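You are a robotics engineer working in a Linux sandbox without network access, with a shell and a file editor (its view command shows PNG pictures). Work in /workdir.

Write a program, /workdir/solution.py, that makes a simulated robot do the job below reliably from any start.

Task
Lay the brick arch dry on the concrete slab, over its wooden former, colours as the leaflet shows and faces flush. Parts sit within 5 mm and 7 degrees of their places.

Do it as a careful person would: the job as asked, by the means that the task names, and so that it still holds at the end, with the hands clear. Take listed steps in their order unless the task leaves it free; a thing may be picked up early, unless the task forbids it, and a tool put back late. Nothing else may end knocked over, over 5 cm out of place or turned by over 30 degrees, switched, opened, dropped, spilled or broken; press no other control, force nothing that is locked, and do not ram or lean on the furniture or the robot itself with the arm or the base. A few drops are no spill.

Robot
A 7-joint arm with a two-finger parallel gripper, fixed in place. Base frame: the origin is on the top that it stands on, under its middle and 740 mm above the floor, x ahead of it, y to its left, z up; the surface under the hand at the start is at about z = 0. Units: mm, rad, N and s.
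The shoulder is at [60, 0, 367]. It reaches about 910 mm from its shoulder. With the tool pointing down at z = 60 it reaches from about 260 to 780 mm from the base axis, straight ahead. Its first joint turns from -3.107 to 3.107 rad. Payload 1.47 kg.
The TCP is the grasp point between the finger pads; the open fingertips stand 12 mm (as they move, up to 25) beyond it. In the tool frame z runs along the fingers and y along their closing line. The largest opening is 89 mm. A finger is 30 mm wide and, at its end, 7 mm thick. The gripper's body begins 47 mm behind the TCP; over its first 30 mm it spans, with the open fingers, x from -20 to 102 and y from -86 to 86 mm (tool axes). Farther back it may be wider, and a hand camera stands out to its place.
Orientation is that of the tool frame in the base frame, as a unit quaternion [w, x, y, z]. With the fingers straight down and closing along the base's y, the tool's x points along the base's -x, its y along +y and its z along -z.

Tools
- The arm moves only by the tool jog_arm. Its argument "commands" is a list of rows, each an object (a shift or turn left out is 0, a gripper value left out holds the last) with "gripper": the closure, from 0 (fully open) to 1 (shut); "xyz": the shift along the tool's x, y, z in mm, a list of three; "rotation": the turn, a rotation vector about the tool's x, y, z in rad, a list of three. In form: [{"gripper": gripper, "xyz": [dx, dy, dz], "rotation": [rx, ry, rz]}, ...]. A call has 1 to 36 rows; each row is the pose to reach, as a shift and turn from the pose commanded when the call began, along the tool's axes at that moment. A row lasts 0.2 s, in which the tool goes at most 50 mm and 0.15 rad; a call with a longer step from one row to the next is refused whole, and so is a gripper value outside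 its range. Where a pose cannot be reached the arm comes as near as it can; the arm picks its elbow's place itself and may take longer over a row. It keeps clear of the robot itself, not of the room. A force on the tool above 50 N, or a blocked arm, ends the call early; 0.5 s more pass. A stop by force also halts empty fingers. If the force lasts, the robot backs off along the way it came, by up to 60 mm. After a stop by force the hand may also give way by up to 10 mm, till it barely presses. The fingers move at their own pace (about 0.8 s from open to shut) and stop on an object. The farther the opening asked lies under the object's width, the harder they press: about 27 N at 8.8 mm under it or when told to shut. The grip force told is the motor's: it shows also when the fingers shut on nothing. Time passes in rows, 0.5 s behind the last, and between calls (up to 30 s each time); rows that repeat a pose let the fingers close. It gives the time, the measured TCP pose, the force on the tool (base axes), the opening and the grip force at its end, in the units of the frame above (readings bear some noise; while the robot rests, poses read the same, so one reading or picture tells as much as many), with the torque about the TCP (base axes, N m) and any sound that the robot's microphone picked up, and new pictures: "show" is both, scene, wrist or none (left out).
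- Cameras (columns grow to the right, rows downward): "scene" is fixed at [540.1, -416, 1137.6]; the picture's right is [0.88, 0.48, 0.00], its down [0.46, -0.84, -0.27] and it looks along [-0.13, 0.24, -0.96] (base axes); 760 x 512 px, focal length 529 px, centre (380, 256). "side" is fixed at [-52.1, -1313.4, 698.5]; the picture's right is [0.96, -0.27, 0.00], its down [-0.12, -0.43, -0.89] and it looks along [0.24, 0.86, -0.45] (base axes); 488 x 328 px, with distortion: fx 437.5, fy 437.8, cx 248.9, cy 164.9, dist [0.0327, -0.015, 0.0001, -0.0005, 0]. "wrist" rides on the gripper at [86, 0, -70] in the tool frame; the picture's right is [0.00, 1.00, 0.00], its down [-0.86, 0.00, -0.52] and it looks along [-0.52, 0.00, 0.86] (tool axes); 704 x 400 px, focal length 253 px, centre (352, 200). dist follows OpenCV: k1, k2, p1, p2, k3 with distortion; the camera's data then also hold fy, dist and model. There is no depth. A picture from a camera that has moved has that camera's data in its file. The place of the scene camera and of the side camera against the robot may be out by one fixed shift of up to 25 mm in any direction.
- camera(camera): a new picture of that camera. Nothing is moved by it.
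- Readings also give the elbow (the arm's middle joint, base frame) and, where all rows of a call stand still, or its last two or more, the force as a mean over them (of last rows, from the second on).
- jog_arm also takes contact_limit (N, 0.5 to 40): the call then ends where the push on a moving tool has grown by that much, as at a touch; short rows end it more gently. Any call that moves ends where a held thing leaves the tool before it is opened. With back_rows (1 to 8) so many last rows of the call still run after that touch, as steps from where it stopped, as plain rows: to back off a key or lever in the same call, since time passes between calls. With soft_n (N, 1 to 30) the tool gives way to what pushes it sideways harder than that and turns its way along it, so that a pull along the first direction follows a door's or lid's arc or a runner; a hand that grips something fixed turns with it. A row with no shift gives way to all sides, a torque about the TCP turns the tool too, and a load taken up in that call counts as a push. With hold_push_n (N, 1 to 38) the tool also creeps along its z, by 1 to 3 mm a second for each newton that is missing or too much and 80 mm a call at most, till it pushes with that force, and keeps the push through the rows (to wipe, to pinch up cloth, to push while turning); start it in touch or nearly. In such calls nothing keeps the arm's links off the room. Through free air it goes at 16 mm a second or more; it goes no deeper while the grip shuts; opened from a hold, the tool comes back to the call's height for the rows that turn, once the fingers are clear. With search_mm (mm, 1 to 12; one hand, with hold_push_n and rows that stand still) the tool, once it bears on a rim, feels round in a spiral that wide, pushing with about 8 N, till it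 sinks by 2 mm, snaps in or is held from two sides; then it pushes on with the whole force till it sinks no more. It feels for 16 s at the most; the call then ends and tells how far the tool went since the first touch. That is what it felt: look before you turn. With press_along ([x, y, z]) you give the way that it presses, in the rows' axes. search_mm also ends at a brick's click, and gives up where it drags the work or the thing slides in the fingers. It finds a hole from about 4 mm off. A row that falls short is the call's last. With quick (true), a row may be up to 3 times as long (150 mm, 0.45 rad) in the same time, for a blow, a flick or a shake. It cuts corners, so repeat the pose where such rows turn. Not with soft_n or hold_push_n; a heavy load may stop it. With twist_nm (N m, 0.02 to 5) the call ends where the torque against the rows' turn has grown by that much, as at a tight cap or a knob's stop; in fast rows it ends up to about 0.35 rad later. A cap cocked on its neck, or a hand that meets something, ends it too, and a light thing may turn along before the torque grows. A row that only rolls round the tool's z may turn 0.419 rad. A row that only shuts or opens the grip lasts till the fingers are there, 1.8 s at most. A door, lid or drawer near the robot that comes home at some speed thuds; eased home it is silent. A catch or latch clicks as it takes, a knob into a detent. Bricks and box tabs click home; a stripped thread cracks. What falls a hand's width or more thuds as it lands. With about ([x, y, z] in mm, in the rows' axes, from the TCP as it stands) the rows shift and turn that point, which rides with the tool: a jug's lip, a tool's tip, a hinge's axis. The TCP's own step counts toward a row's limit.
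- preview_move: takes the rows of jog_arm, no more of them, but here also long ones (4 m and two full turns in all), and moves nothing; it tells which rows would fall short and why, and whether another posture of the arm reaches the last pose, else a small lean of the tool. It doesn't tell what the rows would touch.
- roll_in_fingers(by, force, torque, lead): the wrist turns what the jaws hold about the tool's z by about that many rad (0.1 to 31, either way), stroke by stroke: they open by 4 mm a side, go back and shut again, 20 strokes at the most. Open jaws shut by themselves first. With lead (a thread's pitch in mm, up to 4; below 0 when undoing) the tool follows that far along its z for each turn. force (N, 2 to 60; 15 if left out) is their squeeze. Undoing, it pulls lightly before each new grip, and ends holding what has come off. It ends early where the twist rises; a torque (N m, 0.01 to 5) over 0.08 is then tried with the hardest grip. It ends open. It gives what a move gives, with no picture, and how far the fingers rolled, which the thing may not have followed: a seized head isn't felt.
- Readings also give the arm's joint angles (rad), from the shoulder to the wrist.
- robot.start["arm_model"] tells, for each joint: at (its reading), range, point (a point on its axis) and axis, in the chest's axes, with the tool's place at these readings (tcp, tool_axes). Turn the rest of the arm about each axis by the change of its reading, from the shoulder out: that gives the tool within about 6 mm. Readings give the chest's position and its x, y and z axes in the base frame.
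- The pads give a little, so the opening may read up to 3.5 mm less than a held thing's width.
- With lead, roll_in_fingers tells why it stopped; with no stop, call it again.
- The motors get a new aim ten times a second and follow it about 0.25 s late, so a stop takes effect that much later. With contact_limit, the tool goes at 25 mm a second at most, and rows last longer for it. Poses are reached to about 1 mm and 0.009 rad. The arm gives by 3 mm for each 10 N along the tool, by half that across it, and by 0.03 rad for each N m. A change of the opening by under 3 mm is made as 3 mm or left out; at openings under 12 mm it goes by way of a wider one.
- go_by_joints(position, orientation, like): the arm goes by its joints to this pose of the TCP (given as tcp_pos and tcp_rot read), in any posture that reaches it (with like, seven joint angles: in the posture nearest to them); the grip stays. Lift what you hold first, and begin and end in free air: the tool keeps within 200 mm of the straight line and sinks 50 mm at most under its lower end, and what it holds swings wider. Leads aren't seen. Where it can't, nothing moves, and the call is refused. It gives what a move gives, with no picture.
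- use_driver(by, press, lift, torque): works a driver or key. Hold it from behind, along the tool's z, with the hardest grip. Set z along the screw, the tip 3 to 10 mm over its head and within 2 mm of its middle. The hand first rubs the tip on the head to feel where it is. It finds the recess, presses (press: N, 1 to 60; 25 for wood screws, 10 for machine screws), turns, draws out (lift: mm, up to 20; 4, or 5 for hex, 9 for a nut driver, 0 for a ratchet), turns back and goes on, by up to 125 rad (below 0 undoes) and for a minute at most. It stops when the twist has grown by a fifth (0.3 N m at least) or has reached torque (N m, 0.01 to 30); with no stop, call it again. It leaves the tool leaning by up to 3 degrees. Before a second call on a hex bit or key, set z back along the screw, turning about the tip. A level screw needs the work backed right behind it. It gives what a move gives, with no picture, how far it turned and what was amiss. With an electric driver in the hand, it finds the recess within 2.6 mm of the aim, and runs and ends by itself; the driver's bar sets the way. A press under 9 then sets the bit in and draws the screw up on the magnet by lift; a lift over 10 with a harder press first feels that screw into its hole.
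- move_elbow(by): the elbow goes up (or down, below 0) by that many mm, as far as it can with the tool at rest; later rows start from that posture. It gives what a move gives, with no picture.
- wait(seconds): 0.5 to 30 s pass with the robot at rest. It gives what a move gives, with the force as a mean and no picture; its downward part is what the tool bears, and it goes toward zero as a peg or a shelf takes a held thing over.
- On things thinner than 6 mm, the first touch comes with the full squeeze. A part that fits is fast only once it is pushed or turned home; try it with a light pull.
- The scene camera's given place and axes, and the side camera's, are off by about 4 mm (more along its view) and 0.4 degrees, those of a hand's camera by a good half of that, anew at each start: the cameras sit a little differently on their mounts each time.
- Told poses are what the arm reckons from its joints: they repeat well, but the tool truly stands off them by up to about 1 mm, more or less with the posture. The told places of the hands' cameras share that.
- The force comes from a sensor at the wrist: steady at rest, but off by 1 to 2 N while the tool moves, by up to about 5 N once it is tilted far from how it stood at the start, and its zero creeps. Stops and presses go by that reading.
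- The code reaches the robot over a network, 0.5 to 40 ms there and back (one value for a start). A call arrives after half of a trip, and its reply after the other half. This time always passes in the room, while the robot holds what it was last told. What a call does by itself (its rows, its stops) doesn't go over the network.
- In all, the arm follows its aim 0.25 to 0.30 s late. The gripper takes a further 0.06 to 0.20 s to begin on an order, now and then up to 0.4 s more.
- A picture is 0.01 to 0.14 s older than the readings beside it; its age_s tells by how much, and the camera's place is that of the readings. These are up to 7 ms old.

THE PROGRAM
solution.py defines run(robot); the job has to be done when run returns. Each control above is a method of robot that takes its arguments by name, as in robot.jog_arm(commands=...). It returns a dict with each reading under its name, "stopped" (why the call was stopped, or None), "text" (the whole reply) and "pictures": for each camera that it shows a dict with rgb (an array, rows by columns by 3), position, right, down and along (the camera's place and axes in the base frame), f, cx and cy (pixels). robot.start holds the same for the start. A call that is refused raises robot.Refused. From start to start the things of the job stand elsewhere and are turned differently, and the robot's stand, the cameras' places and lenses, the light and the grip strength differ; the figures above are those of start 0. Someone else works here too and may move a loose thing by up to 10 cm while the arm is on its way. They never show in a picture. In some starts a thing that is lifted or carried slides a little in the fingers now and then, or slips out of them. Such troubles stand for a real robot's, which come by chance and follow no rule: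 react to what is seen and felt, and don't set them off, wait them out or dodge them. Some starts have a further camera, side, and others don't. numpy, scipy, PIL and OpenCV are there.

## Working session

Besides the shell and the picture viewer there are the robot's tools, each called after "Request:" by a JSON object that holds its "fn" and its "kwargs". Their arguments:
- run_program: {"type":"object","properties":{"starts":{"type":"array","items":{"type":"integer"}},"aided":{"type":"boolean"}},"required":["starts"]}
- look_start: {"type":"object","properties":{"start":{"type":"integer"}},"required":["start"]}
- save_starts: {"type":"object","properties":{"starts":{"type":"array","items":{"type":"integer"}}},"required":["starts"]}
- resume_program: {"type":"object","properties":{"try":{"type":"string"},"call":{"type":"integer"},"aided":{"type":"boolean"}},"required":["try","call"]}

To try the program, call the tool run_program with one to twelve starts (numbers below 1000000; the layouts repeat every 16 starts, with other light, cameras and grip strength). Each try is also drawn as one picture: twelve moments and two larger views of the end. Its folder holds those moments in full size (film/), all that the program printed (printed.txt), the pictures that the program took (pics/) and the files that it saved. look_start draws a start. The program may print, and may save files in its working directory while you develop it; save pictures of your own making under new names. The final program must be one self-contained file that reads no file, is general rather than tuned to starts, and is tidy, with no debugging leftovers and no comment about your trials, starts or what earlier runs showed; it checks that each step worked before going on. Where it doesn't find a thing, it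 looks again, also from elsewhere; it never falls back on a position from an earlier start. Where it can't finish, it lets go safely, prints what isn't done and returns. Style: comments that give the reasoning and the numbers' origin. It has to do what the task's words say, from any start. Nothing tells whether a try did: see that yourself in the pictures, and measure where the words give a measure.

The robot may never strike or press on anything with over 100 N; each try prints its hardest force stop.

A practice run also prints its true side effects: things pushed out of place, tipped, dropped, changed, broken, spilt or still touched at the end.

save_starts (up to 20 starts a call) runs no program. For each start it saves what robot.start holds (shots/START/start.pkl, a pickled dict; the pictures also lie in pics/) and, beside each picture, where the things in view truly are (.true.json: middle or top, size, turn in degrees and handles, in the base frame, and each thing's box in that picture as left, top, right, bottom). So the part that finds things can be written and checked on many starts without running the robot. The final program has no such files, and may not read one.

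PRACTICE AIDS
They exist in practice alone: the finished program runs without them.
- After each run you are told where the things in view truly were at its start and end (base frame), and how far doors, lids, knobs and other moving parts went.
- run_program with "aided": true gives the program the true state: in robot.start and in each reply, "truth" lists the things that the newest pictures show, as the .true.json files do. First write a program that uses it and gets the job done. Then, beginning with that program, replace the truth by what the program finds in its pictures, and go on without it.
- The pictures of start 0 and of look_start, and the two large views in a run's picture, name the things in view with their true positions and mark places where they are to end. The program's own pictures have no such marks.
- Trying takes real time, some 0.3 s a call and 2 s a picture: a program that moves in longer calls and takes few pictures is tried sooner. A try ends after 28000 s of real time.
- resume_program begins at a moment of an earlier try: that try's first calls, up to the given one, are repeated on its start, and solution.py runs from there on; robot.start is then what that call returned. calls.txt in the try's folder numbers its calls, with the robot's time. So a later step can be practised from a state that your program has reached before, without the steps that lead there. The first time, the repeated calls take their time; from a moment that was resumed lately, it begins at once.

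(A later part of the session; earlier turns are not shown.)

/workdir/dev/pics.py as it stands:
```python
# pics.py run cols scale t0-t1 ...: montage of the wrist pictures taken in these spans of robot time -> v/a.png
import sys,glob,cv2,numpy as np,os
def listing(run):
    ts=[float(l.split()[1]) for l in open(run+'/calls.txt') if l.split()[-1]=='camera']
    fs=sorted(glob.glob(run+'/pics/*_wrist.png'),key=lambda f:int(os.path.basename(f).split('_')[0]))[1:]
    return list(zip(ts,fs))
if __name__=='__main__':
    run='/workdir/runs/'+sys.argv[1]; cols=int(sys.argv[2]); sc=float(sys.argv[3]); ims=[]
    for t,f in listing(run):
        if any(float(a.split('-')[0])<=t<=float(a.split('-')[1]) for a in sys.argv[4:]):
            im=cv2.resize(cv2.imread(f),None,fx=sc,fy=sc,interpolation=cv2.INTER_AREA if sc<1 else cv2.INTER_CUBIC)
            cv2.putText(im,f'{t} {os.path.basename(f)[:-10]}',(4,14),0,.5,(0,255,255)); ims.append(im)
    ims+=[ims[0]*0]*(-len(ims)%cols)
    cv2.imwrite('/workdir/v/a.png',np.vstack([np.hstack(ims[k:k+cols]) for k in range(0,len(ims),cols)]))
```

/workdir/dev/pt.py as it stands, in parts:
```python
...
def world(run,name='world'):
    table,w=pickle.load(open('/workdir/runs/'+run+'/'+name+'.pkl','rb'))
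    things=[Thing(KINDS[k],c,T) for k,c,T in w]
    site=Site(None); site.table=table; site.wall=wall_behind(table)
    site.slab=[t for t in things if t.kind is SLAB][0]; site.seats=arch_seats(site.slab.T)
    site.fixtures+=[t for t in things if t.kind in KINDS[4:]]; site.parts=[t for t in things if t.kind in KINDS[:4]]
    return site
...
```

Request:
{"fn": "run_program", "kwargs": {"starts": [609,610,611,612,613,614,615,616,619,620,621,622]}}

```text
start 609: the program ran to its end; ended at 604 s after 441 calls; force stops 0; side effects: none; picture: runs/019_start609/film.png
truly, at the start (base frame, mm): wooden former middle [197.0, -271.0, 87.0], turned 84.0 degrees; red straight brick middle [510.0, 138.0, 15.0], turned -74.0 degrees; red straight brick middle [419.0, 160.0, 15.0], turned -62.0 degrees; beige straight brick middle [458.0, 23.0, 15.0], turned 64.0 degrees; beige straight brick middle [477.0, 393.0, 15.0], turned -82.0 degrees; red straight brick middle [462.0, -167.0, 15.0], turned -68.0 degrees; red straight brick middle [438.0, 256.0, 15.0], turned -33.0 degrees; beige wedge brick middle [315.0, -133.0, 20.0], turned 85.0 degrees; beige wedge brick middle [299.0, 403.0, 20.0], turned 73.0 degrees; red wedge brick middle [302.0, -262.0, 20.0], turned 106.0 degrees; red wedge brick middle [297.0, 510.0, 20.0], turned 57.0 degrees; beige wedge brick middle [476.0, -291.0, 33.0], turned -60.0 degrees; beige wedge brick middle [393.0, 477.0, 33.0], turned 148.0 degrees; red wedge brick middle [197.0, 511.0, 33.0], turned 25.0 degrees; red wedge brick middle [177.0, 424.0, 33.0], turned 84.0 degrees; grey keystone middle [170.0, 337.0, 42.0], turned 73.0 degrees
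truly, at the end (base frame, mm): wooden former middle [306.0, 109.0, 109.0], turned 90.0 degrees; red straight brick middle [305.0, 231.0, 97.0], turned -90.0 degrees; red straight brick middle [305.0, -12.0, 37.0], turned -90.0 degrees; beige straight brick middle [305.0, -12.0, 67.0], turned 90.0 degrees; beige straight brick middle [305.0, 231.0, 67.0], turned -90.0 degrees; red straight brick middle [305.0, -12.0, 97.0], turned 90.0 degrees; red straight brick middle [306.0, 231.0, 37.0], turned 89.0 degrees; beige wedge brick middle [305.0, -7.0, 132.0], turned 90.0 degrees; beige wedge brick middle [304.0, 227.0, 132.0], turned 90.0 degrees; red wedge brick middle [306.0, 7.0, 171.0], turned 90.0 degrees; red wedge brick middle [305.0, 213.0, 171.0], turned 90.0 degrees; beige wedge brick middle [306.0, 33.0, 202.0], turned 90.0 degrees; beige wedge brick middle [305.0, 186.0, 201.0], turned -90.0 degrees; red wedge brick middle [305.0, 151.0, 222.0], turned 90.0 degrees; red wedge brick middle [306.0, 69.0, 223.0], turned 90.0 degrees; grey keystone middle [305.0, 110.0, 239.0], turned 90.0 degrees
The arch is laid.

start 610: the program ran to its end; ended at 689 s after 484 calls; force stops 0; side effects: none; picture: runs/019_start610/film.png
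truly, at the start (base frame, mm): wooden former middle [75.0, -212.0, 87.0], turned -24.0 degrees; red straight brick middle [490.0, 121.0, 15.0], turned -125.0 degrees; red straight brick middle [487.0, 217.0, 15.0], turned -83.0 degrees; beige straight brick middle [491.0, 18.0, 15.0], turned 9.0 degrees; beige straight brick middle [449.0, 325.0, 15.0], turned 105.0 degrees; red straight brick middle [410.0, -100.0, 15.0], turned 153.0 degrees; red straight brick middle [423.0, 420.0, 15.0], turned 108.0 degrees; beige wedge brick middle [220.0, -115.0, 20.0], turned 79.0 degrees; beige wedge brick middle [272.0, 406.0, 20.0], turned 110.0 degrees; red wedge brick middle [320.0, -173.0, 20.0], turned 76.0 degrees; red wedge brick middle [269.0, 534.0, 20.0], turned 58.0 degrees; beige wedge brick middle [402.0, -215.0, 33.0], turned 90.0 degrees; beige wedge brick middle [392.0, 228.0, 33.0], turned -23.0 degrees; red wedge brick middle [177.0, 350.0, 33.0], turned -165.0 degrees; red wedge brick middle [268.0, 714.0, 33.0], turned -152.0 degrees; grey keystone middle [440.0, 601.0, 42.0], turned 54.0 degrees
truly, at the end (base frame, mm): wooden former middle [305.0, 159.0, 109.0], turned 90.0 degrees; red straight brick middle [305.0, 282.0, 97.0], turned 90.0 degrees; red straight brick middle [305.0, 39.0, 97.0], turned -91.0 degrees; beige straight brick middle [304.0, 39.0, 67.0], turned -90.0 degrees; beige straight brick middle [304.0, 282.0, 67.0], turned 90.0 degrees; red straight brick middle [305.0, 39.0, 37.0], turned -90.0 degrees; red straight brick middle [305.0, 281.0, 37.0], turned 90.0 degrees; beige wedge brick middle [305.0, 83.0, 202.0], turned 90.0 degrees; beige wedge brick middle [305.0, 277.0, 132.0], turned 91.0 degrees; red wedge brick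 middle [305.0, 118.0, 222.0], turned 90.0 degrees; red wedge brick middle [305.0, 262.0, 170.0], turned 90.0 degrees; beige wedge brick middle [305.0, 236.0, 202.0], turned -90.0 degrees; beige wedge brick middle [305.0, 41.0, 132.0], turned 90.0 degrees; red wedge brick middle [305.0, 57.0, 170.0], turned 90.0 degrees; red wedge brick middle [305.0, 201.0, 222.0], turned -90.0 degrees; grey keystone middle [305.0, 161.0, 239.0], turned 90.0 degrees
The arch is laid.

start 611: the program ran to its end; ended at 755 s after 524 calls; force stops 0; side effects: none; picture: runs/019_start611/film.png
truly, at the start (base frame, mm): wooden former middle [163.0, -195.0, 87.0], turned 40.0 degrees; red straight brick middle [445.0, -152.0, 15.0], turned -48.0 degrees; red straight brick middle [509.0, -49.0, 15.0], turned -141.0 degrees; beige straight brick middle [433.0, -270.0, 15.0], turned 156.0 degrees; beige straight brick middle [650.0, 54.0, 15.0], turned 151.0 degrees; red straight brick middle [298.0, -279.0, 15.0], turned -135.0 degrees; red straight brick middle [615.0, -103.0, 15.0], turned 47.0 degrees; beige wedge brick middle [258.0, -204.0, 20.0], turned 43.0 degrees; beige wedge brick middle [564.0, 215.0, 20.0], turned 78.0 degrees; red wedge brick middle [201.0, -329.0, 20.0], turned 30.0 degrees; red wedge brick middle [674.0, 260.0, 20.0], turned 37.0 degrees; beige wedge brick middle [280.0, -409.0, 33.0], turned -19.0 degrees; beige wedge brick middle [797.0, 203.0, 33.0], turned 48.0 degrees; red wedge brick middle [330.0, 119.0, 33.0], turned -55.0 degrees; red wedge brick middle [384.0, 195.0, 33.0], turned 142.0 degrees; grey keystone middle [793.0, 87.0, 42.0], turned -114.0 degrees
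truly, at the end (base frame, mm): wooden former middle [435.0, 4.0, 109.0], turned 45.0 degrees; red straight brick middle [349.0, -83.0, 37.0], turned -135.0 degrees; red straight brick middle [348.0, -83.0, 97.0], turned 45.0 degrees; beige straight brick middle [349.0, -83.0, 67.0], turned 45.0 degrees; beige straight brick middle [520.0, 89.0, 67.0], turned -135.0 degrees; red straight brick middle [521.0, 89.0, 97.0], turned -135.0 degrees; red straight brick middle [520.0, 89.0, 37.0], turned 45.0 degrees; beige wedge brick middle [352.0, -80.0, 132.0], turned 45.0 degrees; beige wedge brick middle [518.0, 86.0, 132.0], turned 45.0 degrees; red wedge brick middle [363.0, -69.0, 170.0], turned 45.0 degrees; red wedge brick middle [508.0, 76.0, 171.0], turned 45.0 degrees; beige wedge brick middle [381.0, -50.0, 202.0], turned 45.0 degrees; beige wedge brick middle [489.0, 58.0, 202.0], turned 45.0 degrees; red wedge brick middle [465.0, 33.0, 223.0], turned 45.0 degrees; red wedge brick middle [406.0, -26.0, 222.0], turned -135.0 degrees; grey keystone middle [436.0, 5.0, 239.0], turned 45.0 degrees
The arch is laid.

start 612: the program ran to its end; ended at 917 s after 648 calls; force stops 0; side effects: none; picture: runs/019_start612/film.png
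truly, at the start (base frame, mm): wooden former middle [211.0, -198.0, 50.0], turned 43.0 degrees; red straight brick middle [575.0, -74.0, 15.0], turned 51.0 degrees; red straight brick middle [430.0, -204.0, 15.0], turned 103.0 degrees; beige straight brick middle [312.0, 64.0, 15.0], turned 45.0 degrees; beige straight brick middle [697.0, -11.0, 15.0], turned 131.0 degrees; red straight brick middle [196.0, -366.0, 15.0], turned -148.0 degrees; red straight brick middle [758.0, 70.0, 15.0], turned -2.0 degrees; beige wedge brick middle [304.0, -231.0, 20.0], turned 57.0 degrees; beige wedge brick middle [587.0, 222.0, 20.0], turned 50.0 degrees; red wedge brick middle [143.0, -305.0, 20.0], turned 48.0 degrees; red wedge brick middle [688.0, 334.0, 20.0], turned 60.0 degrees; beige wedge brick middle [260.0, -446.0, 33.0], turned 172.0 degrees; beige wedge brick middle [695.0, 150.0, 33.0], turned 12.0 degrees; red wedge brick middle [529.0, 306.0, 33.0], turned -148.0 degrees; red wedge brick middle [318.0, 177.0, 33.0], turned 176.0 degrees; grey keystone middle [696.0, 468.0, 42.0], turned -47.0 degrees
truly, at the end (base frame, mm): wooden former middle [435.0, 4.0, 109.0], turned -135.0 degrees; red straight brick middle [521.0, 89.0, 97.0], turned 45.0 degrees; red straight brick middle [349.0, -82.0, 37.0], turned 45.0 degrees; beige straight brick middle [350.0, -82.0, 67.0], turned -135.0 degrees; beige straight brick middle [521.0, 89.0, 67.0], turned -135.0 degrees; red straight brick middle [349.0, -82.0, 97.0], turned -135.0 degrees; red straight brick middle [521.0, 90.0, 37.0], turned -135.0 degrees; beige wedge brick middle [518.0, 87.0, 132.0], turned -135.0 degrees; beige wedge brick middle [352.0, -79.0, 132.0], turned -135.0 degrees; red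 wedge brick middle [507.0, 77.0, 171.0], turned -135.0 degrees; red wedge brick middle [362.0, -69.0, 171.0], turned -135.0 degrees; beige wedge brick middle [381.0, -50.0, 201.0], turned -135.0 degrees; beige wedge brick middle [489.0, 58.0, 202.0], turned 45.0 degrees; red wedge brick middle [406.0, -25.0, 222.0], turned -135.0 degrees; red wedge brick middle [464.0, 34.0, 223.0], turned -135.0 degrees; grey keystone middle [434.0, 3.0, 239.0], turned 45.0 degrees
The arch is laid.

start 613: the program ran to its end; ended at 1289 s after 887 calls; force stops 0; side effects: none; picture: runs/019_start613/film.png
truly, at the start (base frame, mm): wooden former middle [67.0, -205.0, 87.0], turned 38.0 degrees; red straight brick middle [703.0, -6.0, 15.0], turned 172.0 degrees; red straight brick middle [370.0, -282.0, 15.0], turned 53.0 degrees; beige straight brick middle [509.0, -174.0, 15.0], turned -111.0 degrees; beige straight brick middle [593.0, -97.0, 15.0], turned 159.0 degrees; red straight brick middle [278.0, -383.0, 15.0], turned 179.0 degrees; red straight brick middle [351.0, 104.0, 15.0], turned 83.0 degrees; beige wedge brick middle [195.0, -249.0, 20.0], turned 37.0 degrees; beige wedge brick middle [521.0, 124.0, 20.0], turned 15.0 degrees; red wedge brick middle [77.0, -346.0, 20.0], turned 80.0 degrees; red wedge brick middle [608.0, 243.0, 20.0], turned 72.0 degrees; beige wedge brick middle [196.0, -465.0, 33.0], turned 109.0 degrees; beige wedge brick middle [802.0, 172.0, 33.0], turned 89.0 degrees; red wedge brick middle [762.0, 320.0, 33.0], turned 113.0 degrees; red wedge brick middle [682.0, 106.0, 33.0], turned -48.0 degrees; grey keystone middle [566.0, 18.0, 42.0], turned 151.0 degrees
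truly, at the end (base frame, mm): wooden former middle [364.0, -68.0, 109.0], turned -135.0 degrees; red straight brick middle [451.0, 21.0, 97.0], turned -135.0 degrees; red straight brick middle [278.0, -152.0, 37.0], turned 45.0 degrees; beige straight brick middle [279.0, -153.0, 67.0], turned -135.0 degrees; beige straight brick middle [450.0, 19.0, 67.0], turned -135.0 degrees; red straight brick middle [278.0, -152.0, 97.0], turned -135.0 degrees; red straight brick middle [450.0, 20.0, 37.0], turned 45.0 degrees; beige wedge brick middle [449.0, 18.0, 132.0], turned -135.0 degrees; beige wedge brick middle [417.0, -11.0, 201.0], turned 45.0 degrees; red wedge brick middle [291.0, -140.0, 170.0], turned 45.0 degrees; red wedge brick middle [437.0, 6.0, 170.0], turned 45.0 degrees; beige wedge brick middle [280.0, -150.0, 132.0], turned 45.0 degrees; beige wedge brick middle [310.0, -122.0, 202.0], turned 45.0 degrees; red wedge brick middle [335.0, -96.0, 223.0], turned -135.0 degrees; red wedge brick middle [393.0, -36.0, 222.0], turned -135.0 degrees; grey keystone middle [363.0, -68.0, 239.0], turned -135.0 degrees
The arch is laid.

start 614: the program ran to its end; ended at 665 s after 487 calls; force stops 0; side effects: none; picture: runs/019_start614/film.png
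truly, at the start (base frame, mm): wooden former middle [151.0, -215.0, 87.0], turned 73.0 degrees; red straight brick middle [450.0, 85.0, 15.0], turned -147.0 degrees; red straight brick middle [416.0, 173.0, 15.0], turned -12.0 degrees; beige straight brick middle [421.0, -10.0, 15.0], turned -169.0 degrees; beige straight brick middle [487.0, 276.0, 15.0], turned 98.0 degrees; red straight brick middle [424.0, -169.0, 15.0], turned 104.0 degrees; red straight brick middle [327.0, 589.0, 15.0], turned -74.0 degrees; beige wedge brick middle [285.0, -134.0, 20.0], turned 84.0 degrees; beige wedge brick middle [300.0, 378.0, 20.0], turned 53.0 degrees; red wedge brick middle [316.0, -242.0, 20.0], turned 71.0 degrees; red wedge brick middle [299.0, 487.0, 20.0], turned 97.0 degrees; beige wedge brick middle [463.0, -291.0, 33.0], turned 132.0 degrees; beige wedge brick middle [449.0, 382.0, 33.0], turned -76.0 degrees; red wedge brick middle [458.0, 523.0, 33.0], turned 5.0 degrees; red wedge brick middle [211.0, 484.0, 33.0], turned -69.0 degrees; grey keystone middle [172.0, 632.0, 42.0], turned -32.0 degrees
truly, at the end (base frame, mm): wooden former middle [306.0, 111.0, 109.0], turned 90.0 degrees; red straight brick middle [305.0, -12.0, 37.0], turned 90.0 degrees; red straight brick middle [306.0, 232.0, 37.0], turned 90.0 degrees; beige straight brick middle [306.0, 231.0, 67.0], turned 90.0 degrees; beige straight brick middle [305.0, -11.0, 67.0], turned 90.0 degrees; red straight brick middle [305.0, -12.0, 97.0], turned -90.0 degrees; red straight brick middle [305.0, 231.0, 97.0], turned 90.0 degrees; beige wedge brick middle [306.0, -7.0, 132.0], turned 90.0 degrees; beige wedge brick middle [306.0, 228.0, 132.0], turned 90.0 degrees; red wedge brick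 middle [306.0, 214.0, 171.0], turned -90.0 degrees; red wedge brick middle [306.0, 69.0, 222.0], turned -90.0 degrees; beige wedge brick middle [307.0, 34.0, 202.0], turned -90.0 degrees; beige wedge brick middle [306.0, 187.0, 202.0], turned 90.0 degrees; red wedge brick middle [306.0, 152.0, 222.0], turned -90.0 degrees; red wedge brick middle [305.0, 8.0, 170.0], turned -90.0 degrees; grey keystone middle [306.0, 112.0, 239.0], turned -90.0 degrees
The arch is laid.

start 615: the program ran to its end; ended at 751 s after 522 calls; force stops 0; side effects: none; picture: runs/019_start615/film.png
truly, at the start (base frame, mm): wooden former middle [194.0, -248.0, 87.0], turned -73.0 degrees; red straight brick middle [204.0, 213.0, 15.0], turned -166.0 degrees; red straight brick middle [103.0, 252.0, 15.0], turned -167.0 degrees; beige straight brick middle [436.0, 147.0, 15.0], turned -103.0 degrees; beige straight brick middle [423.0, 616.0, 15.0], turned 26.0 degrees; red straight brick middle [477.0, -47.0, 15.0], turned 173.0 degrees; red straight brick middle [205.0, 458.0, 15.0], turned -69.0 degrees; beige wedge brick middle [257.0, -60.0, 20.0], turned 106.0 degrees; beige wedge brick middle [435.0, 388.0, 20.0], turned 69.0 degrees; red wedge brick middle [416.0, -200.0, 20.0], turned 94.0 degrees; red wedge brick middle [331.0, 578.0, 20.0], turned 91.0 degrees; beige wedge brick middle [384.0, -76.0, 33.0], turned 106.0 degrees; beige wedge brick middle [354.0, 411.0, 33.0], turned -98.0 degrees; red wedge brick middle [404.0, 490.0, 33.0], turned 86.0 degrees; red wedge brick middle [494.0, 498.0, 33.0], turned -111.0 degrees; grey keystone middle [396.0, 713.0, 42.0], turned 2.0 degrees
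truly, at the end (base frame, mm): wooden former middle [305.0, 210.0, 109.0], turned 90.0 degrees; red straight brick middle [305.0, 89.0, 97.0], turned -90.0 degrees; red straight brick middle [305.0, 331.0, 97.0], turned 90.0 degrees; beige straight brick middle [306.0, 332.0, 67.0], turned 90.0 degrees; beige straight brick middle [305.0, 89.0, 67.0], turned 90.0 degrees; red straight brick middle [305.0, 88.0, 37.0], turned 90.0 degrees; red straight brick middle [305.0, 332.0, 37.0], turned 90.0 degrees; beige wedge brick middle [305.0, 328.0, 132.0], turned -90.0 degrees; beige wedge brick middle [305.0, 133.0, 201.0], turned -90.0 degrees; red wedge brick middle [306.0, 107.0, 170.0], turned 90.0 degrees; red wedge brick middle [305.0, 313.0, 170.0], turned 90.0 degrees; beige wedge brick middle [305.0, 90.0, 132.0], turned -91.0 degrees; beige wedge brick middle [306.0, 287.0, 202.0], turned 90.0 degrees; red wedge brick middle [305.0, 250.0, 223.0], turned -90.0 degrees; red wedge brick middle [305.0, 168.0, 222.0], turned 90.0 degrees; grey keystone middle [305.0, 209.0, 239.0], turned 90.0 degrees
The arch is laid.

start 616: the program ran to its end; ended at 820 s after 582 calls; force stops 0; side effects: none; picture: runs/019_start616/film.png
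truly, at the start (base frame, mm): wooden former middle [216.0, -206.0, 87.0], turned -92.0 degrees; red straight brick middle [471.0, 183.0, 15.0], turned 99.0 degrees; red straight brick middle [453.0, 332.0, 15.0], turned 78.0 degrees; beige straight brick middle [420.0, 34.0, 15.0], turned 173.0 degrees; beige straight brick middle [506.0, 685.0, 15.0], turned 96.0 degrees; red straight brick middle [452.0, -105.0, 15.0], turned 129.0 degrees; red straight brick middle [210.0, 472.0, 15.0], turned 21.0 degrees; beige wedge brick middle [206.0, 33.0, 20.0], turned 84.0 degrees; beige wedge brick middle [349.0, 489.0, 20.0], turned 54.0 degrees; red wedge brick middle [322.0, -122.0, 20.0], turned 102.0 degrees; red wedge brick middle [373.0, 608.0, 20.0], turned 92.0 degrees; beige wedge brick middle [392.0, 114.0, 33.0], turned 21.0 degrees; beige wedge brick middle [454.0, 502.0, 33.0], turned -123.0 degrees; red wedge brick middle [154.0, 265.0, 33.0], turned 78.0 degrees; red wedge brick middle [412.0, 726.0, 33.0], turned -172.0 degrees; grey keystone middle [213.0, 615.0, 42.0], turned 98.0 degrees
truly, at the end (base frame, mm): wooden former middle [305.0, 210.0, 109.0], turned 90.0 degrees; red straight brick middle [305.0, 88.0, 97.0], turned 90.0 degrees; red straight brick middle [306.0, 331.0, 37.0], turned 90.0 degrees; beige straight brick middle [305.0, 330.0, 67.0], turned -90.0 degrees; beige straight brick middle [306.0, 89.0, 67.0], turned 90.0 degrees; red straight brick middle [306.0, 88.0, 37.0], turned 90.0 degrees; red straight brick middle [305.0, 331.0, 97.0], turned 90.0 degrees; beige wedge brick middle [305.0, 92.0, 132.0], turned 90.0 degrees; beige wedge brick middle [305.0, 327.0, 132.0], turned 90.0 degrees; red wedge brick middle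 [306.0, 108.0, 170.0], turned 90.0 degrees; red wedge brick middle [305.0, 313.0, 170.0], turned 90.0 degrees; beige wedge brick middle [306.0, 287.0, 202.0], turned -90.0 degrees; beige wedge brick middle [306.0, 134.0, 202.0], turned 90.0 degrees; red wedge brick middle [305.0, 251.0, 222.0], turned -90.0 degrees; red wedge brick middle [307.0, 169.0, 222.0], turned -90.0 degrees; grey keystone middle [305.0, 210.0, 239.0], turned -90.0 degrees
The arch is laid.

start 619: the program ran to its end; ended at 767 s after 540 calls; force stops 0; side effects: none; picture: runs/019_start619/film.png
truly, at the start (base frame, mm): wooden former middle [222.0, -183.0, 87.0], turned -81.0 degrees; red straight brick middle [513.0, 408.0, 15.0], turned 77.0 degrees; red straight brick middle [443.0, 237.0, 15.0], turned 169.0 degrees; beige straight brick middle [494.0, -197.0, 15.0], turned -64.0 degrees; beige straight brick middle [401.0, 366.0, 15.0], turned 179.0 degrees; red straight brick middle [399.0, -67.0, 15.0], turned 15.0 degrees; red straight brick middle [486.0, 535.0, 15.0], turned -135.0 degrees; beige wedge brick middle [308.0, -66.0, 20.0], turned 82.0 degrees; beige wedge brick middle [380.0, 494.0, 20.0], turned 75.0 degrees; red wedge brick middle [351.0, -167.0, 20.0], turned 68.0 degrees; red wedge brick middle [323.0, 630.0, 20.0], turned 56.0 degrees; beige wedge brick middle [518.0, -32.0, 33.0], turned 13.0 degrees; beige wedge brick middle [249.0, 464.0, 33.0], turned 70.0 degrees; red wedge brick middle [150.0, 485.0, 33.0], turned 57.0 degrees; red wedge brick middle [205.0, 687.0, 33.0], turned -68.0 degrees; grey keystone middle [153.0, 269.0, 42.0], turned 128.0 degrees
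truly, at the end (base frame, mm): wooden former middle [305.0, 211.0, 109.0], turned 90.0 degrees; red straight brick middle [303.0, 88.0, 37.0], turned -90.0 degrees; red straight brick middle [305.0, 335.0, 37.0], turned -90.0 degrees; beige straight brick middle [305.0, 89.0, 67.0], turned -90.0 degrees; beige straight brick middle [306.0, 331.0, 67.0], turned 90.0 degrees; red straight brick middle [305.0, 89.0, 97.0], turned 90.0 degrees; red straight brick middle [305.0, 332.0, 97.0], turned -90.0 degrees; beige wedge brick middle [305.0, 94.0, 132.0], turned 90.0 degrees; beige wedge brick middle [306.0, 329.0, 132.0], turned 90.0 degrees; red wedge brick middle [306.0, 108.0, 171.0], turned 90.0 degrees; red wedge brick middle [306.0, 313.0, 170.0], turned 90.0 degrees; beige wedge brick middle [305.0, 134.0, 202.0], turned -90.0 degrees; beige wedge brick middle [305.0, 287.0, 201.0], turned -90.0 degrees; red wedge brick middle [306.0, 252.0, 222.0], turned -90.0 degrees; red wedge brick middle [305.0, 169.0, 222.0], turned 90.0 degrees; grey keystone middle [306.0, 212.0, 239.0], turned 90.0 degrees
The arch is laid.

start 620: the program ran to its end; ended at 372 s after 288 calls; force stops 0; side effects: arch former on the floor; picture: runs/019_start620/film.png
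truly, at the start (base frame, mm): wooden former middle [163.0, -233.0, 87.0], turned -75.0 degrees; red straight brick middle [485.0, 44.0, 15.0], turned 78.0 degrees; red straight brick middle [469.0, 186.0, 15.0], turned -139.0 degrees; beige straight brick middle [487.0, -88.0, 15.0], turned -95.0 degrees; beige straight brick middle [439.0, 391.0, 15.0], turned 115.0 degrees; red straight brick middle [432.0, -337.0, 15.0], turned -98.0 degrees; red straight brick middle [491.0, 572.0, 15.0], turned -82.0 degrees; beige wedge brick middle [361.0, -177.0, 20.0], turned 101.0 degrees; beige wedge brick middle [268.0, 338.0, 20.0], turned 87.0 degrees; red wedge brick middle [282.0, -288.0, 20.0], turned 63.0 degrees; red wedge brick middle [354.0, 496.0, 20.0], turned 91.0 degrees; beige wedge brick middle [486.0, -195.0, 33.0], turned 40.0 degrees; beige wedge brick middle [331.0, 650.0, 33.0], turned 30.0 degrees; red wedge brick middle [172.0, 512.0, 33.0], turned -166.0 degrees; red wedge brick middle [202.0, 651.0, 33.0], turned -123.0 degrees; grey keystone middle [186.0, 379.0, 42.0], turned -27.0 degrees
truly, at the end (base frame, mm): wooden former middle [-1084.0, -210.0, -653.0], turned -62.0 degrees; red straight brick middle [485.0, 44.0, 15.0], turned 78.0 degrees; red straight brick middle [469.0, 186.0, 15.0], turned -139.0 degrees; beige straight brick middle [487.0, -88.0, 15.0], turned -95.0 degrees; beige straight brick middle [439.0, 391.0, 15.0], turned 115.0 degrees; red straight brick middle [432.0, -337.0, 15.0], turned -98.0 degrees; red straight brick middle [491.0, 572.0, 15.0], turned -82.0 degrees; beige wedge brick middle [361.0, -177.0, 20.0], turned 101.0 degrees; beige wedge brick middle [268.0, 338.0, 20.0], turned 87.0 degrees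; red wedge brick middle [282.0, -288.0, 20.0], turned 63.0 degrees; red wedge brick middle [354.0, 496.0, 20.0], turned 91.0 degrees; beige wedge brick middle [486.0, -195.0, 33.0], turned 40.0 degrees; beige wedge brick middle [331.0, 650.0, 33.0], turned 30.0 degrees; red wedge brick middle [172.0, 512.0, 33.0], turned -166.0 degrees; red wedge brick middle [202.0, 651.0, 33.0], turned -123.0 degrees; grey keystone middle [186.0, 379.0, 42.0], turned -27.0 degrees
Stopped: a wooden former is nowhere to be seen.
Not laid: wooden former, red straight brick, red straight brick, beige straight brick, beige straight brick, red straight brick, red straight brick, beige wedge brick, beige wedge brick, red wedge brick, red wedge brick, beige wedge brick, beige wedge brick, red wedge brick, red wedge brick, grey keystone

start 621: the program ran to its end; ended at 807 s after 561 calls; force stops 0; side effects: none; picture: runs/019_start621/film.png
truly, at the start (base frame, mm): wooden former middle [390.0, -156.0, 87.0], turned -139.0 degrees; red straight brick middle [514.0, -156.0, 15.0], turned 127.0 degrees; red straight brick middle [412.0, 162.0, 15.0], turned 94.0 degrees; beige straight brick middle [448.0, -244.0, 15.0], turned 176.0 degrees; beige straight brick middle [613.0, -31.0, 15.0], turned 88.0 degrees; red straight brick middle [101.0, -417.0, 15.0], turned 127.0 degrees; red straight brick middle [762.0, 407.0, 15.0], turned -73.0 degrees; beige wedge brick middle [210.0, -113.0, 20.0], turned 69.0 degrees; beige wedge brick middle [641.0, 95.0, 20.0], turned 66.0 degrees; red wedge brick middle [146.0, -263.0, 20.0], turned 61.0 degrees; red wedge brick middle [705.0, 331.0, 20.0], turned 43.0 degrees; beige wedge brick middle [307.0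, -340.0, 33.0], turned 79.0 degrees; beige wedge brick middle [503.0, 210.0, 33.0], turned 89.0 degrees; red wedge brick middle [533.0, 310.0, 33.0], turned 118.0 degrees; red wedge brick middle [670.0, 212.0, 33.0], turned -80.0 degrees; grey keystone middle [775.0, 199.0, 42.0], turned -136.0 degrees
truly, at the end (base frame, mm): wooden former middle [434.0, 4.0, 109.0], turned 45.0 degrees; red straight brick middle [349.0, -83.0, 37.0], turned 45.0 degrees; red straight brick middle [349.0, -82.0, 97.0], turned -135.0 degrees; beige straight brick middle [349.0, -83.0, 67.0], turned 46.0 degrees; beige straight brick middle [521.0, 89.0, 67.0], turned 45.0 degrees; red straight brick middle [520.0, 89.0, 37.0], turned -135.0 degrees; red straight brick middle [520.0, 89.0, 97.0], turned 45.0 degrees; beige wedge brick middle [516.0, 86.0, 132.0], turned -135.0 degrees; beige wedge brick middle [353.0, -79.0, 132.0], turned -135.0 degrees; red wedge brick middle [362.0, -69.0, 171.0], turned 45.0 degrees; red wedge brick middle [507.0, 76.0, 171.0], turned 45.0 degrees; beige wedge brick middle [488.0, 57.0, 202.0], turned -135.0 degrees; beige wedge brick middle [381.0, -51.0, 202.0], turned 45.0 degrees; red wedge brick middle [463.0, 32.0, 223.0], turned 45.0 degrees; red wedge brick middle [406.0, -26.0, 223.0], turned -135.0 degrees; grey keystone middle [435.0, 2.0, 239.0], turned -135.0 degrees
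The arch is laid.

start 622: the program ran to its end; ended at 701 s after 511 calls; force stops 0; side effects: none; picture: runs/019_start622/film.png
truly, at the start (base frame, mm): wooden former middle [411.0, -91.0, 87.0], turned -89.0 degrees; red straight brick middle [491.0, 260.0, 15.0], turned 152.0 degrees; red straight brick middle [164.0, 251.0, 15.0], turned 170.0 degrees; beige straight brick middle [401.0, 96.0, 15.0], turned 98.0 degrees; beige straight brick middle [490.0, 140.0, 15.0], turned -63.0 degrees; red straight brick middle [463.0, -287.0, 15.0], turned 62.0 degrees; red straight brick middle [474.0, 370.0, 15.0], turned -19.0 degrees; beige wedge brick middle [263.0, -17.0, 20.0], turned 59.0 degrees; beige wedge brick middle [383.0, 433.0, 20.0], turned 73.0 degrees; red wedge brick middle [234.0, -209.0, 20.0], turned 58.0 degrees; red wedge brick middle [406.0, 618.0, 20.0], turned 89.0 degrees; beige wedge brick middle [500.0, -113.0, 33.0], turned 111.0 degrees; beige wedge brick middle [476.0, 502.0, 33.0], turned 30.0 degrees; red wedge brick middle [138.0, 344.0, 33.0], turned 21.0 degrees; red wedge brick middle [276.0, 496.0, 33.0], turned 102.0 degrees; grey keystone middle [168.0, 713.0, 42.0], turned 143.0 degrees
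truly, at the end (base frame, mm): wooden former middle [305.0, 211.0, 109.0], turned 90.0 degrees; red straight brick middle [305.0, 89.0, 37.0], turned 90.0 degrees; red straight brick middle [304.0, 89.0, 97.0], turned 90.0 degrees; beige straight brick middle [305.0, 90.0, 67.0], turned -90.0 degrees; beige straight brick middle [305.0, 332.0, 67.0], turned 90.0 degrees; red straight brick middle [306.0, 332.0, 97.0], turned 90.0 degrees; red straight brick middle [305.0, 332.0, 37.0], turned 90.0 degrees; beige wedge brick middle [305.0, 134.0, 202.0], turned 90.0 degrees; beige wedge brick middle [306.0, 327.0, 132.0], turned 90.0 degrees; red wedge brick middle [305.0, 108.0, 170.0], turned 90.0 degrees; red wedge brick middle [305.0, 313.0, 171.0], turned 90.0 degrees; beige wedge brick middle [305.0, 93.0, 132.0], turned -90.0 degrees; beige wedge brick middle [305.0, 287.0, 202.0], turned 90.0 degrees; red wedge brick middle [305.0, 252.0, 222.0], turned 90.0 degrees; red wedge brick middle [306.0, 169.0, 222.0], turned 90.0 degrees; grey keystone middle [305.0, 212.0, 239.0], turned -90.0 degrees
The arch is laid.
```

```bash
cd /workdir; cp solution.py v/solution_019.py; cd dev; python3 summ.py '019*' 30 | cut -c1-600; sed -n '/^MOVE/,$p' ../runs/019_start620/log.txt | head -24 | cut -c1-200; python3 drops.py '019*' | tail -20
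```

```text
019_start609 moves 16 real 635 worst (1.7, 2.3) 15@604:ARCH 1
019_start610 moves 17 real 706 worst (2.7, 1.9) 8@379:slide(0mm,3d,m0.96) 12@537:aside 15@688:ARCH 3
019_start611 moves 19 real 754 worst (2.1, 2.7) 2@178:slide(3mm,3d,m0.85) 6@336:aside 10@481:slid 11@541:found16 11@541:ARCH 15@708:aside 15@756:ARCH 7
019_start612 moves 22 real 902 worst (1.7, 1.6) 4@237:NO 4@260:found16 4@260:ARCH 4@290:dropped 4@308:found16 4@308:ARCH 4@338:aside 4@357:slide(4mm,1d,m0.62) 4@368:blocked 4@373:slide(6mm,1d,m0.94) 4@390:aside 4@409:ARCH 4@432:slide(24mm,47d,m0.66) 4@432:cannot 4@432:slide(4mm,13d,m0.68) 4@449:aside 7@575:slide(4mm,2d,m0.97) 8@605:slide(4mm,1d,m0.9) 9@649:slid 9@656:slid 12@755:slid 14@818:slide(37mm,36d,m0.97) 15@867:aside 15@917:ARCH 24
019_start613 moves 27 real 1174 worst (3.1, 1.9) 0@104:REFUSED 11@479:slide(2mm,4d,m0.95) 12@522:aside 14@626:aside 14@656:doubt 14@677:found16 14@677:ARCH 14@719:aside 15@779:blocked 15@803:aside 15@824:ARCH 15@849:blocked 15@873:aside 15@892:ARCH 15@915:blocked 15@939:aside 15@961:ARCH 15@983:blocked 15@1007:aside 15@1029:ARCH 15@1053:blocked 15@1077:aside 15@1097:ARCH 15@1120:blocked 15@1145:aside 15@1164:ARCH 15@1186:blocked 15@1209:aside 15@1230:ARCH 15@1289:ARCH 30
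019_start614 moves 17 real 689 worst (2.3, 2.6) 2@187:slid 3@236:found16 3@236:ARCH 14@610:slide(5mm,1d,m0.96) 15@665:ARCH 5
019_start615 moves 19 real 748 worst (3.0, 1.4) 0@122:aside 0@155:aside 4@336:aside 15@751:ARCH 4
019_start616 moves 21 real 816 worst (3.2, 1.4) 0@126:aside 2@214:MISHAP 2@217:gone 2@217:found16 4@324:aside 12@580:gone 12@580:found15 12@624:found15 12@661:found16 14@735:aside 15@820:ARCH 11
019_start619 moves 19 real 769 worst (2.2, 1.5) 2@186:slide(3mm,2d,m0.83) 6@325:slide(3mm,0d,m0.84) 10@468:found16 10@468:ARCH 12@575:found16 12@575:ARCH 14@661:slide(4mm,0d,m0.94) 15@712:aside 15@736:slid 15@767:ARCH 10
019_start620 moves 2 real 408 worst (615.6, 65.3) 0@120:slide(40mm,12d,m0.92) 0@142:blocked 0@164:aside 0@176:ARCH 0@224:found15 0@265:found15 0@275:found15 0@319:found15 0@329:found15 0@372:found15 10
019_start621 moves 21 real 790 worst (2.1, 2.2) 0@124:aside 0@163:found16 0@163:ARCH 3@295:slide(3mm,0d,m0.9) 6@402:slide(3mm,3d,m0.97) 6@414:aside 11@593:slide(28mm,33d,m0.72) 11@596:slide(4mm,32d,m0.66) 11@598:slide(6mm,4d,m0.64) 11@601:slid 11@604:cannot 11@620:aside 12@663:found16 15@807:ARCH 14
019_start622 moves 19 real 708 worst (2.1, 1.8) 4@253:aside 6@356:aside 8@445:slide(3mm,0d,m0.96) 12@572:slide(3mm,1d,m0.97) 13@603:slide(37mm,0d,m0.96) 14@640:slid 15@701:ARCH 7
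MOVE 0 wooden former [ 161.75 -233.58  103.7 ] -> [304.72 109.13 125.3 ] cost 0.25 w 44.0 lean 0 0 real 9250.54
    jog 99.5 1 [361.1   3.1 315.5] err [0.12 0.22 0.3 ] 6.17 F [-0.4 -0.1 -0.1] w 62.7 elb 1 
    jog swing 101.1 [ 346.9 -184.2  278.8] err [ 0.01 -0.23  0.35] 3.16 jerr 0.01 w 62.7 
    jog swing 103.4 [ 210.7 -343.   232. ] err [ 0.98  0.71 -0.15] 0.4 jerr 0.04 w 62.7 
    jog 106.0 6 [ 161.4 -233.3  233. ] err [-0.34  0.27  0.87] 1.96 F [-0.1  0.   0. ] w 62.7 elb 8 
  refit wooden former [ 161.74 -232.19  103.57] moved [-0.01  1.39 -0.12] 0.38 match 0.97 True
    jog 107.1 2 [ 161.2 -233.3  217.3] err [-0.52 -1.08  0.3 ] 3.81 F [-0.1 -0.1  0.2] w 62.7 elb 8 
    jog 110.5 5 [ 161.1 -232.1  151.6] err [-0.63  0.1  -0.4 ] 3.81 F [-0.2  0.1  0. ] w 62.7 elb 5 
    jog 111.6 1 [ 161.1 -232.1  151.6] err [-0.31  0.05 -0.2 ] 1.91 F [ 0.3 -0.2  0.3] w 44.0 elb 5 
    jog 113.6 7 [ 162.1 -232.1  202. ] err [ 0.37  0.1  -0.  ] 6.95 F [-0.2  0.  -3.6] w 44.0 elb 4 
    jog 115.7 7 [ 210.6 -342.5  252. ] err [ 0.45 -0.47 -0.  ] 5.03 F [-0.1  0.  -3.4] w 44.0 elb 2 
    jog swing 117.1 [ 357.8 -216.3  250.2] err [0.37 0.7  0.18] 5.5 jerr 0.01 w 44.0 
    jog swing 118.6 [360.3 -31.5 251. ] err [-0.7   0.2   0.97] 2.88 jerr 0.01 w 44.0 
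    jog swing 120.0 [304.7 109.  253.7] err [-0.67  0.1   0.35] 5.06 jerr 0.01 w 44.0 
  held [-4.06  0.75 39.93] [ 0.13 12.42 -0.12] match 0.92
    jog 121.9 3 [305.2 108.4 304.2] err [ 0.17 -0.55  0.68] 3.88 F [-0.1 -0.1 -3.7] w 44.0 elb 1 
    jog swing 123.0 [304.5 131.8 290.7] err [ 0.06 -0.07  0.33] 2.9 jerr 0.01 w 44.0 
  held [ 1.19 -0.19 -0.18] [ 0.09 -2.5   0.11] match 0.92
    jog 126.0 4 [304.  126.9 241.5] err [-0.37  0.05  0.2 ] 5.74 F [-0.1  0.1 -3.6] w 44.0 elb 4 
  slid? [0.11 0.11] match 0.9 0.92
  drift [ 0.14  0.29 -0.06] [-0.01 -0.17  0.04] 0.91
    jog 127.4 3 [304.7 127.  236.6] err [ 0.33  0.15 19.3 ] 5.04 F [-0.2 -0.1 -2.6] w 44.0 elb 3 stopped in row 2: the force on the tool changed by as much as was asked; the commanded pose now lies on
    jog 129.0 19 [304.7 127.2 236.6] err [ 0.33  0.35 22.8 ] 5.04 F [ 0.1  0.  -2.6] w 44.0 elb 4 stopped in row 5: the force on the tool changed by as much as was asked; the commanded pose now lies o
  at [ 0.72 -0.11 25.22] 0.29 F [ 0.2 -0.1  1. ]
table Ns143:8 Nw200:245 Nw201:32 Nf206:LOST Ns209:2 Nw265:29
brick 
slab Nf154:2(81) Ns325:4(88)
arch 
```

View /workdir/runs/019_start620/film.png

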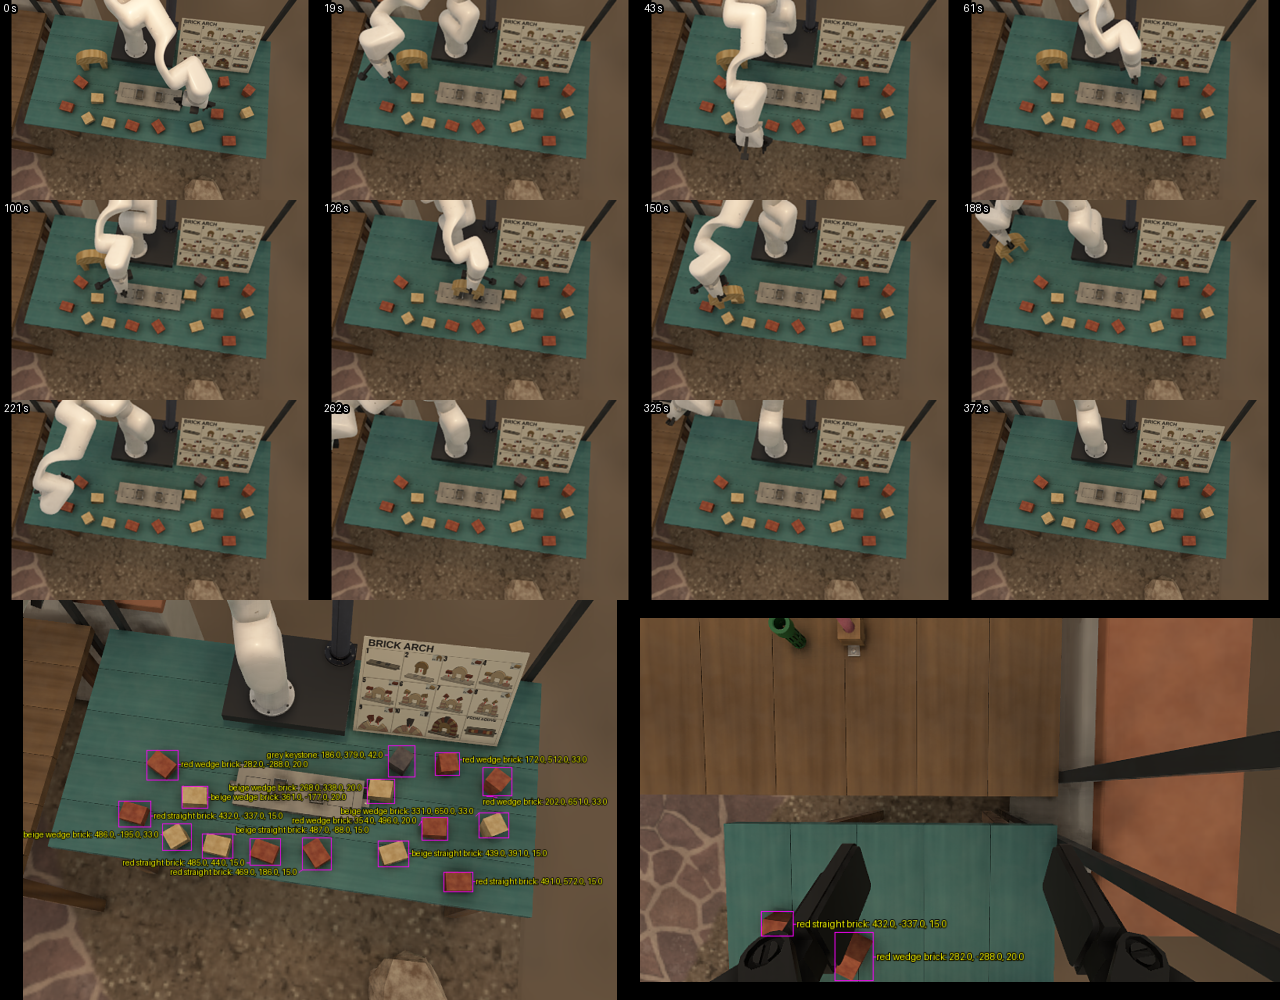

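```bash
cd /workdir/dev; sed -n '/^MOVE/,$p' ../runs/019_start620/log.txt | sed -n 24,90p | grep -v "^    jog 1[2-4]" | cut -c1-170; python3 - <<'E'
from pt import *
s=world('019_start620'); print(s.table.round())
E
python3 pics.py 019_start620 3 .6 119-128 138-141 183-186 206-212
```

```text
  at [ 0.72 -0.11 25.22] 0.29 F [ 0.2 -0.1  1. ]
  slid? [0.39 0.41] match 0.91 0.9
  at [ 3.22 -0.31 25.02] 0.29 F [0.2 0.  0.7]
  slid? [0.48 0.44] match 0.91 0.91
  at [-3.   -0.01 26.58] 0.29 F [-0.2  0.   0.9]
  slid? [0.44 0.41] match 0.92 0.91
  at [ 5.92 -0.33 24.55] 0.18 F [ 0.2 -0.2  0.6]
  slid? [0.38 0.31] match 0.92 0.91
  at [-5.78 -0.36 26.75] 0.26 F [-0.3 -0.4  1. ]
  slid? [0.45 0.38] match 0.91 0.92
  outcome blocked
  held [-0.04 -0.44 -0.14] [ 0.45 -0.01 -0.08] match 0.91
    jog swing 147.9 [374.6  -1.7 300.8] err [-0.26 -0.11  0.78] 4.25 jerr 0.0 w 44.0 
    jog swing 150.4 [ 404.1 -183.1  300.4] err [0.4  0.96 0.39] 5.22 jerr 0.01 w 44.0 
    jog swing 152.1 [ 281.1 -340.8  300.3] err [-0.06  0.56  0.26] 2.73 jerr 0.03 w 44.0 
    jog swing 153.8 [  85.8 -452.5  293.9] err [-0.26  0.54  0.03] 3.88 jerr 0.1 w 44.0 
  held [-0.01 -0.24  0.  ] [ 0.11 -0.01  0.2 ] match 0.93
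    jog 158.5 5 [  86.6 -453.4  218.7] err [ 0.49 -0.46 -0.16] 3.64 F [-0.3  0.  -3.6] w 44.0 elb 1 
    jog 160.3 3 [  86.6 -454.2  201. ] err [ 0.49 -1.26  4.14] 3.64 F [-0.1  0.  -2.5] w 44.0 elb 3 stopped in row 3: the force on the tool changed by as much as was aske
  set down 12.14 [-0.1  0.  -2.5] True
  outcome seated
    jog 161.3 1 [  86.6 -454.2  201. ] err [0. 0. 0.] 0.0 F [-0.4  0.1  0. ] w 58.8 elb 3 
    jog 163.5 8 [  75.2 -447.1  280.1] err [-0.01 -0.77  0.31] 2.83 F [-0.3  0.3  0. ] w 58.8 elb 3 
  refit wooden former [ 116.95 -476.78  105.27] moved [ 16.4  -11.72  -9.85] 0.46 match 0.88 False
  LAID []
    jog 165.0 1 [  75.3 -447.1  280. ] err [ 0.1  -0.39  0.05] 1.41 F [-0.3  0.3  0. ] w 88.7 elb 3 
    jog swing 167.0 [ 342.5 -294.1  303.4] err [ 0.43  0.22 -0.02] 3.1 jerr 0.01 w 88.7 
    jog swing 168.8 [425.  -33.2 322.6] err [-0.09 -0.4   0.66] 4.1 jerr 0.0 w 88.7 
    jog swing 170.7 [325.8 186.  336.1] err [-0.34 -0.08  0.34] 5.11 jerr 0.01 w 88.7 
    jog swing 172.3 [448.6 207.1 336.8] err [ 0.41 -0.1   0.5 ] 4.63 jerr 0.03 w 88.7 
    jog swing 173.4 [478.8 108.6 336.5] err [ 0.27 -0.47  0.2 ] 4.18 jerr 0.12 w 88.7 
    jog swing 174.6 [447.8  10.5 336.1] err [-0.3  -0.46 -0.21] 4.39 jerr 0.0 w 88.7 
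    jog swing 176.5 [326.   31.9 336. ] err [-0.07 -0.3   0.24] 2.04 jerr 0.02 w 88.7 
  drift [0.78 0.05 0.08] [-0.    0.01 -0.43] 0.74
  drift [ 0.6  -0.58 -0.1 ] [ 0.01 -0.05  0.06] 0.76
  drift [ 0.09 -1.14 -0.17] [ 0.14  0.1  -0.81] 0.79
  drift [-0.37 -0.74 -0.12] [ 0.    0.18 -1.1 ] 0.78
  drift [-0.69  0.04 -0.  ] [-0.01  0.04 -0.12] 0.76
  ARCH [[615.6, 50.6], [172.1, 49.1], [190.1, 11.9], [217.0, 25.3], [205.3, 5.0], [189.4, 49.1], [205.9, 11.9], [163.2, 3.5], [211.6, 10.7], [327.2, 20.0], [333.6, 33.6],
MOVE 0 wooden former [ 116.95 -476.78  105.27] -> [304.72 109.13 125.3 ] cost 0.41 w 44.0 lean 0 0 real 9336.96
    jog 178.7 1 [326.3  32.2 336. ] err [0.26 0.15 0.12] 3.04 F [-0.4  0.2  0. ] w 62.7 elb 3 
    jog swing 181.6 [ 356.5 -232.7  311.3] err [-0.07  0.63  0.07] 3.35 jerr 0.02 w 62.7 
    jog swing 183.7 [ 116.9 -476.   234.2] err [-0.25  0.74  0.5 ] 3.31 jerr 0.04 w 62.7 
  refit wooden former [ 117.47 -476.93  103.58] moved [ 0.51 -0.15 -1.7 ] 0.09 match 0.97 True
    jog 184.8 2 [ 118.2 -476.7  216.9] err [ 0.73  0.25 -0.11] 5.32 F [-0.3  0.2 -0.1] w 62.7 elb 2 
    jog 188.2 5 [ 117.6 -476.9  151.6] err [ 0.13  0.04 -0.41] 7.28 F [-0.3  0.4  0. ] w 62.7 elb 1 
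    jog 189.4 1 [ 117.6 -476.8  151.6] err [ 0.07  0.12 -0.2 ] 1.14 F [-0.7  1.1  0.5] w 44.0 elb 1 
    jog 191.3 7 [ 117.1 -477.3  202.2] err [-0.37 -0.36  0.19] 4.39 F [-0.3  0.2 -3.6] w 44.0 elb 1 
    jog 192.6 3 [ 117.1 -477.2  252.5] err [-0.18 -0.08  0.4 ] 2.2 F [ 0.   0.3 -3.6] w 44.0 elb 1 
    jog swing 194.0 [ 282.  -374.5  253.4] err [-54.69 -73.17   3.4 ] 250.82 jerr 0.23 w 29.6 the held thing left the tool; the commanded pose is now the measured one
    jog 194.8 1 [ 272.8 -380.2  253.6] err [-9.2 -5.7  0.2] 26.65 F [-0.1  0.2 -0.2] w 29.6 elb 0 
  DROPPED [ 272.35 -380.66  205.58]
    jog 198.0 5 [ 272.9 -380.1  313. ] err [ 0.1  0.1 -0.6] 0.0 F [-0.3  0.3 -0.3] w 29.6 elb 0 
    jog 199.4 1 [ 273.  -380.2  313.9] err [ 0.15 -0.05  0.6 ] 0.0 F [-0.4  0.2 -0.1] w 88.4 elb 0 
    jog swing 201.5 [ 387.  -327.2  312.3] err [-0.38 -0.84 -0.59] 5.13 jerr 0.1 w 88.4 
    jog 203.3 2 [ 387.1 -326.1  313.7] err [-0.2   0.17  0.84] 6.73 F [-0.1  0.1 -0.2] w 88.4 elb 1 
[[-150. -564.    0.]
 [ 552. -564.    0.]
 [ 552.  774.    0.]
 [-150.  774.    0.]]
```

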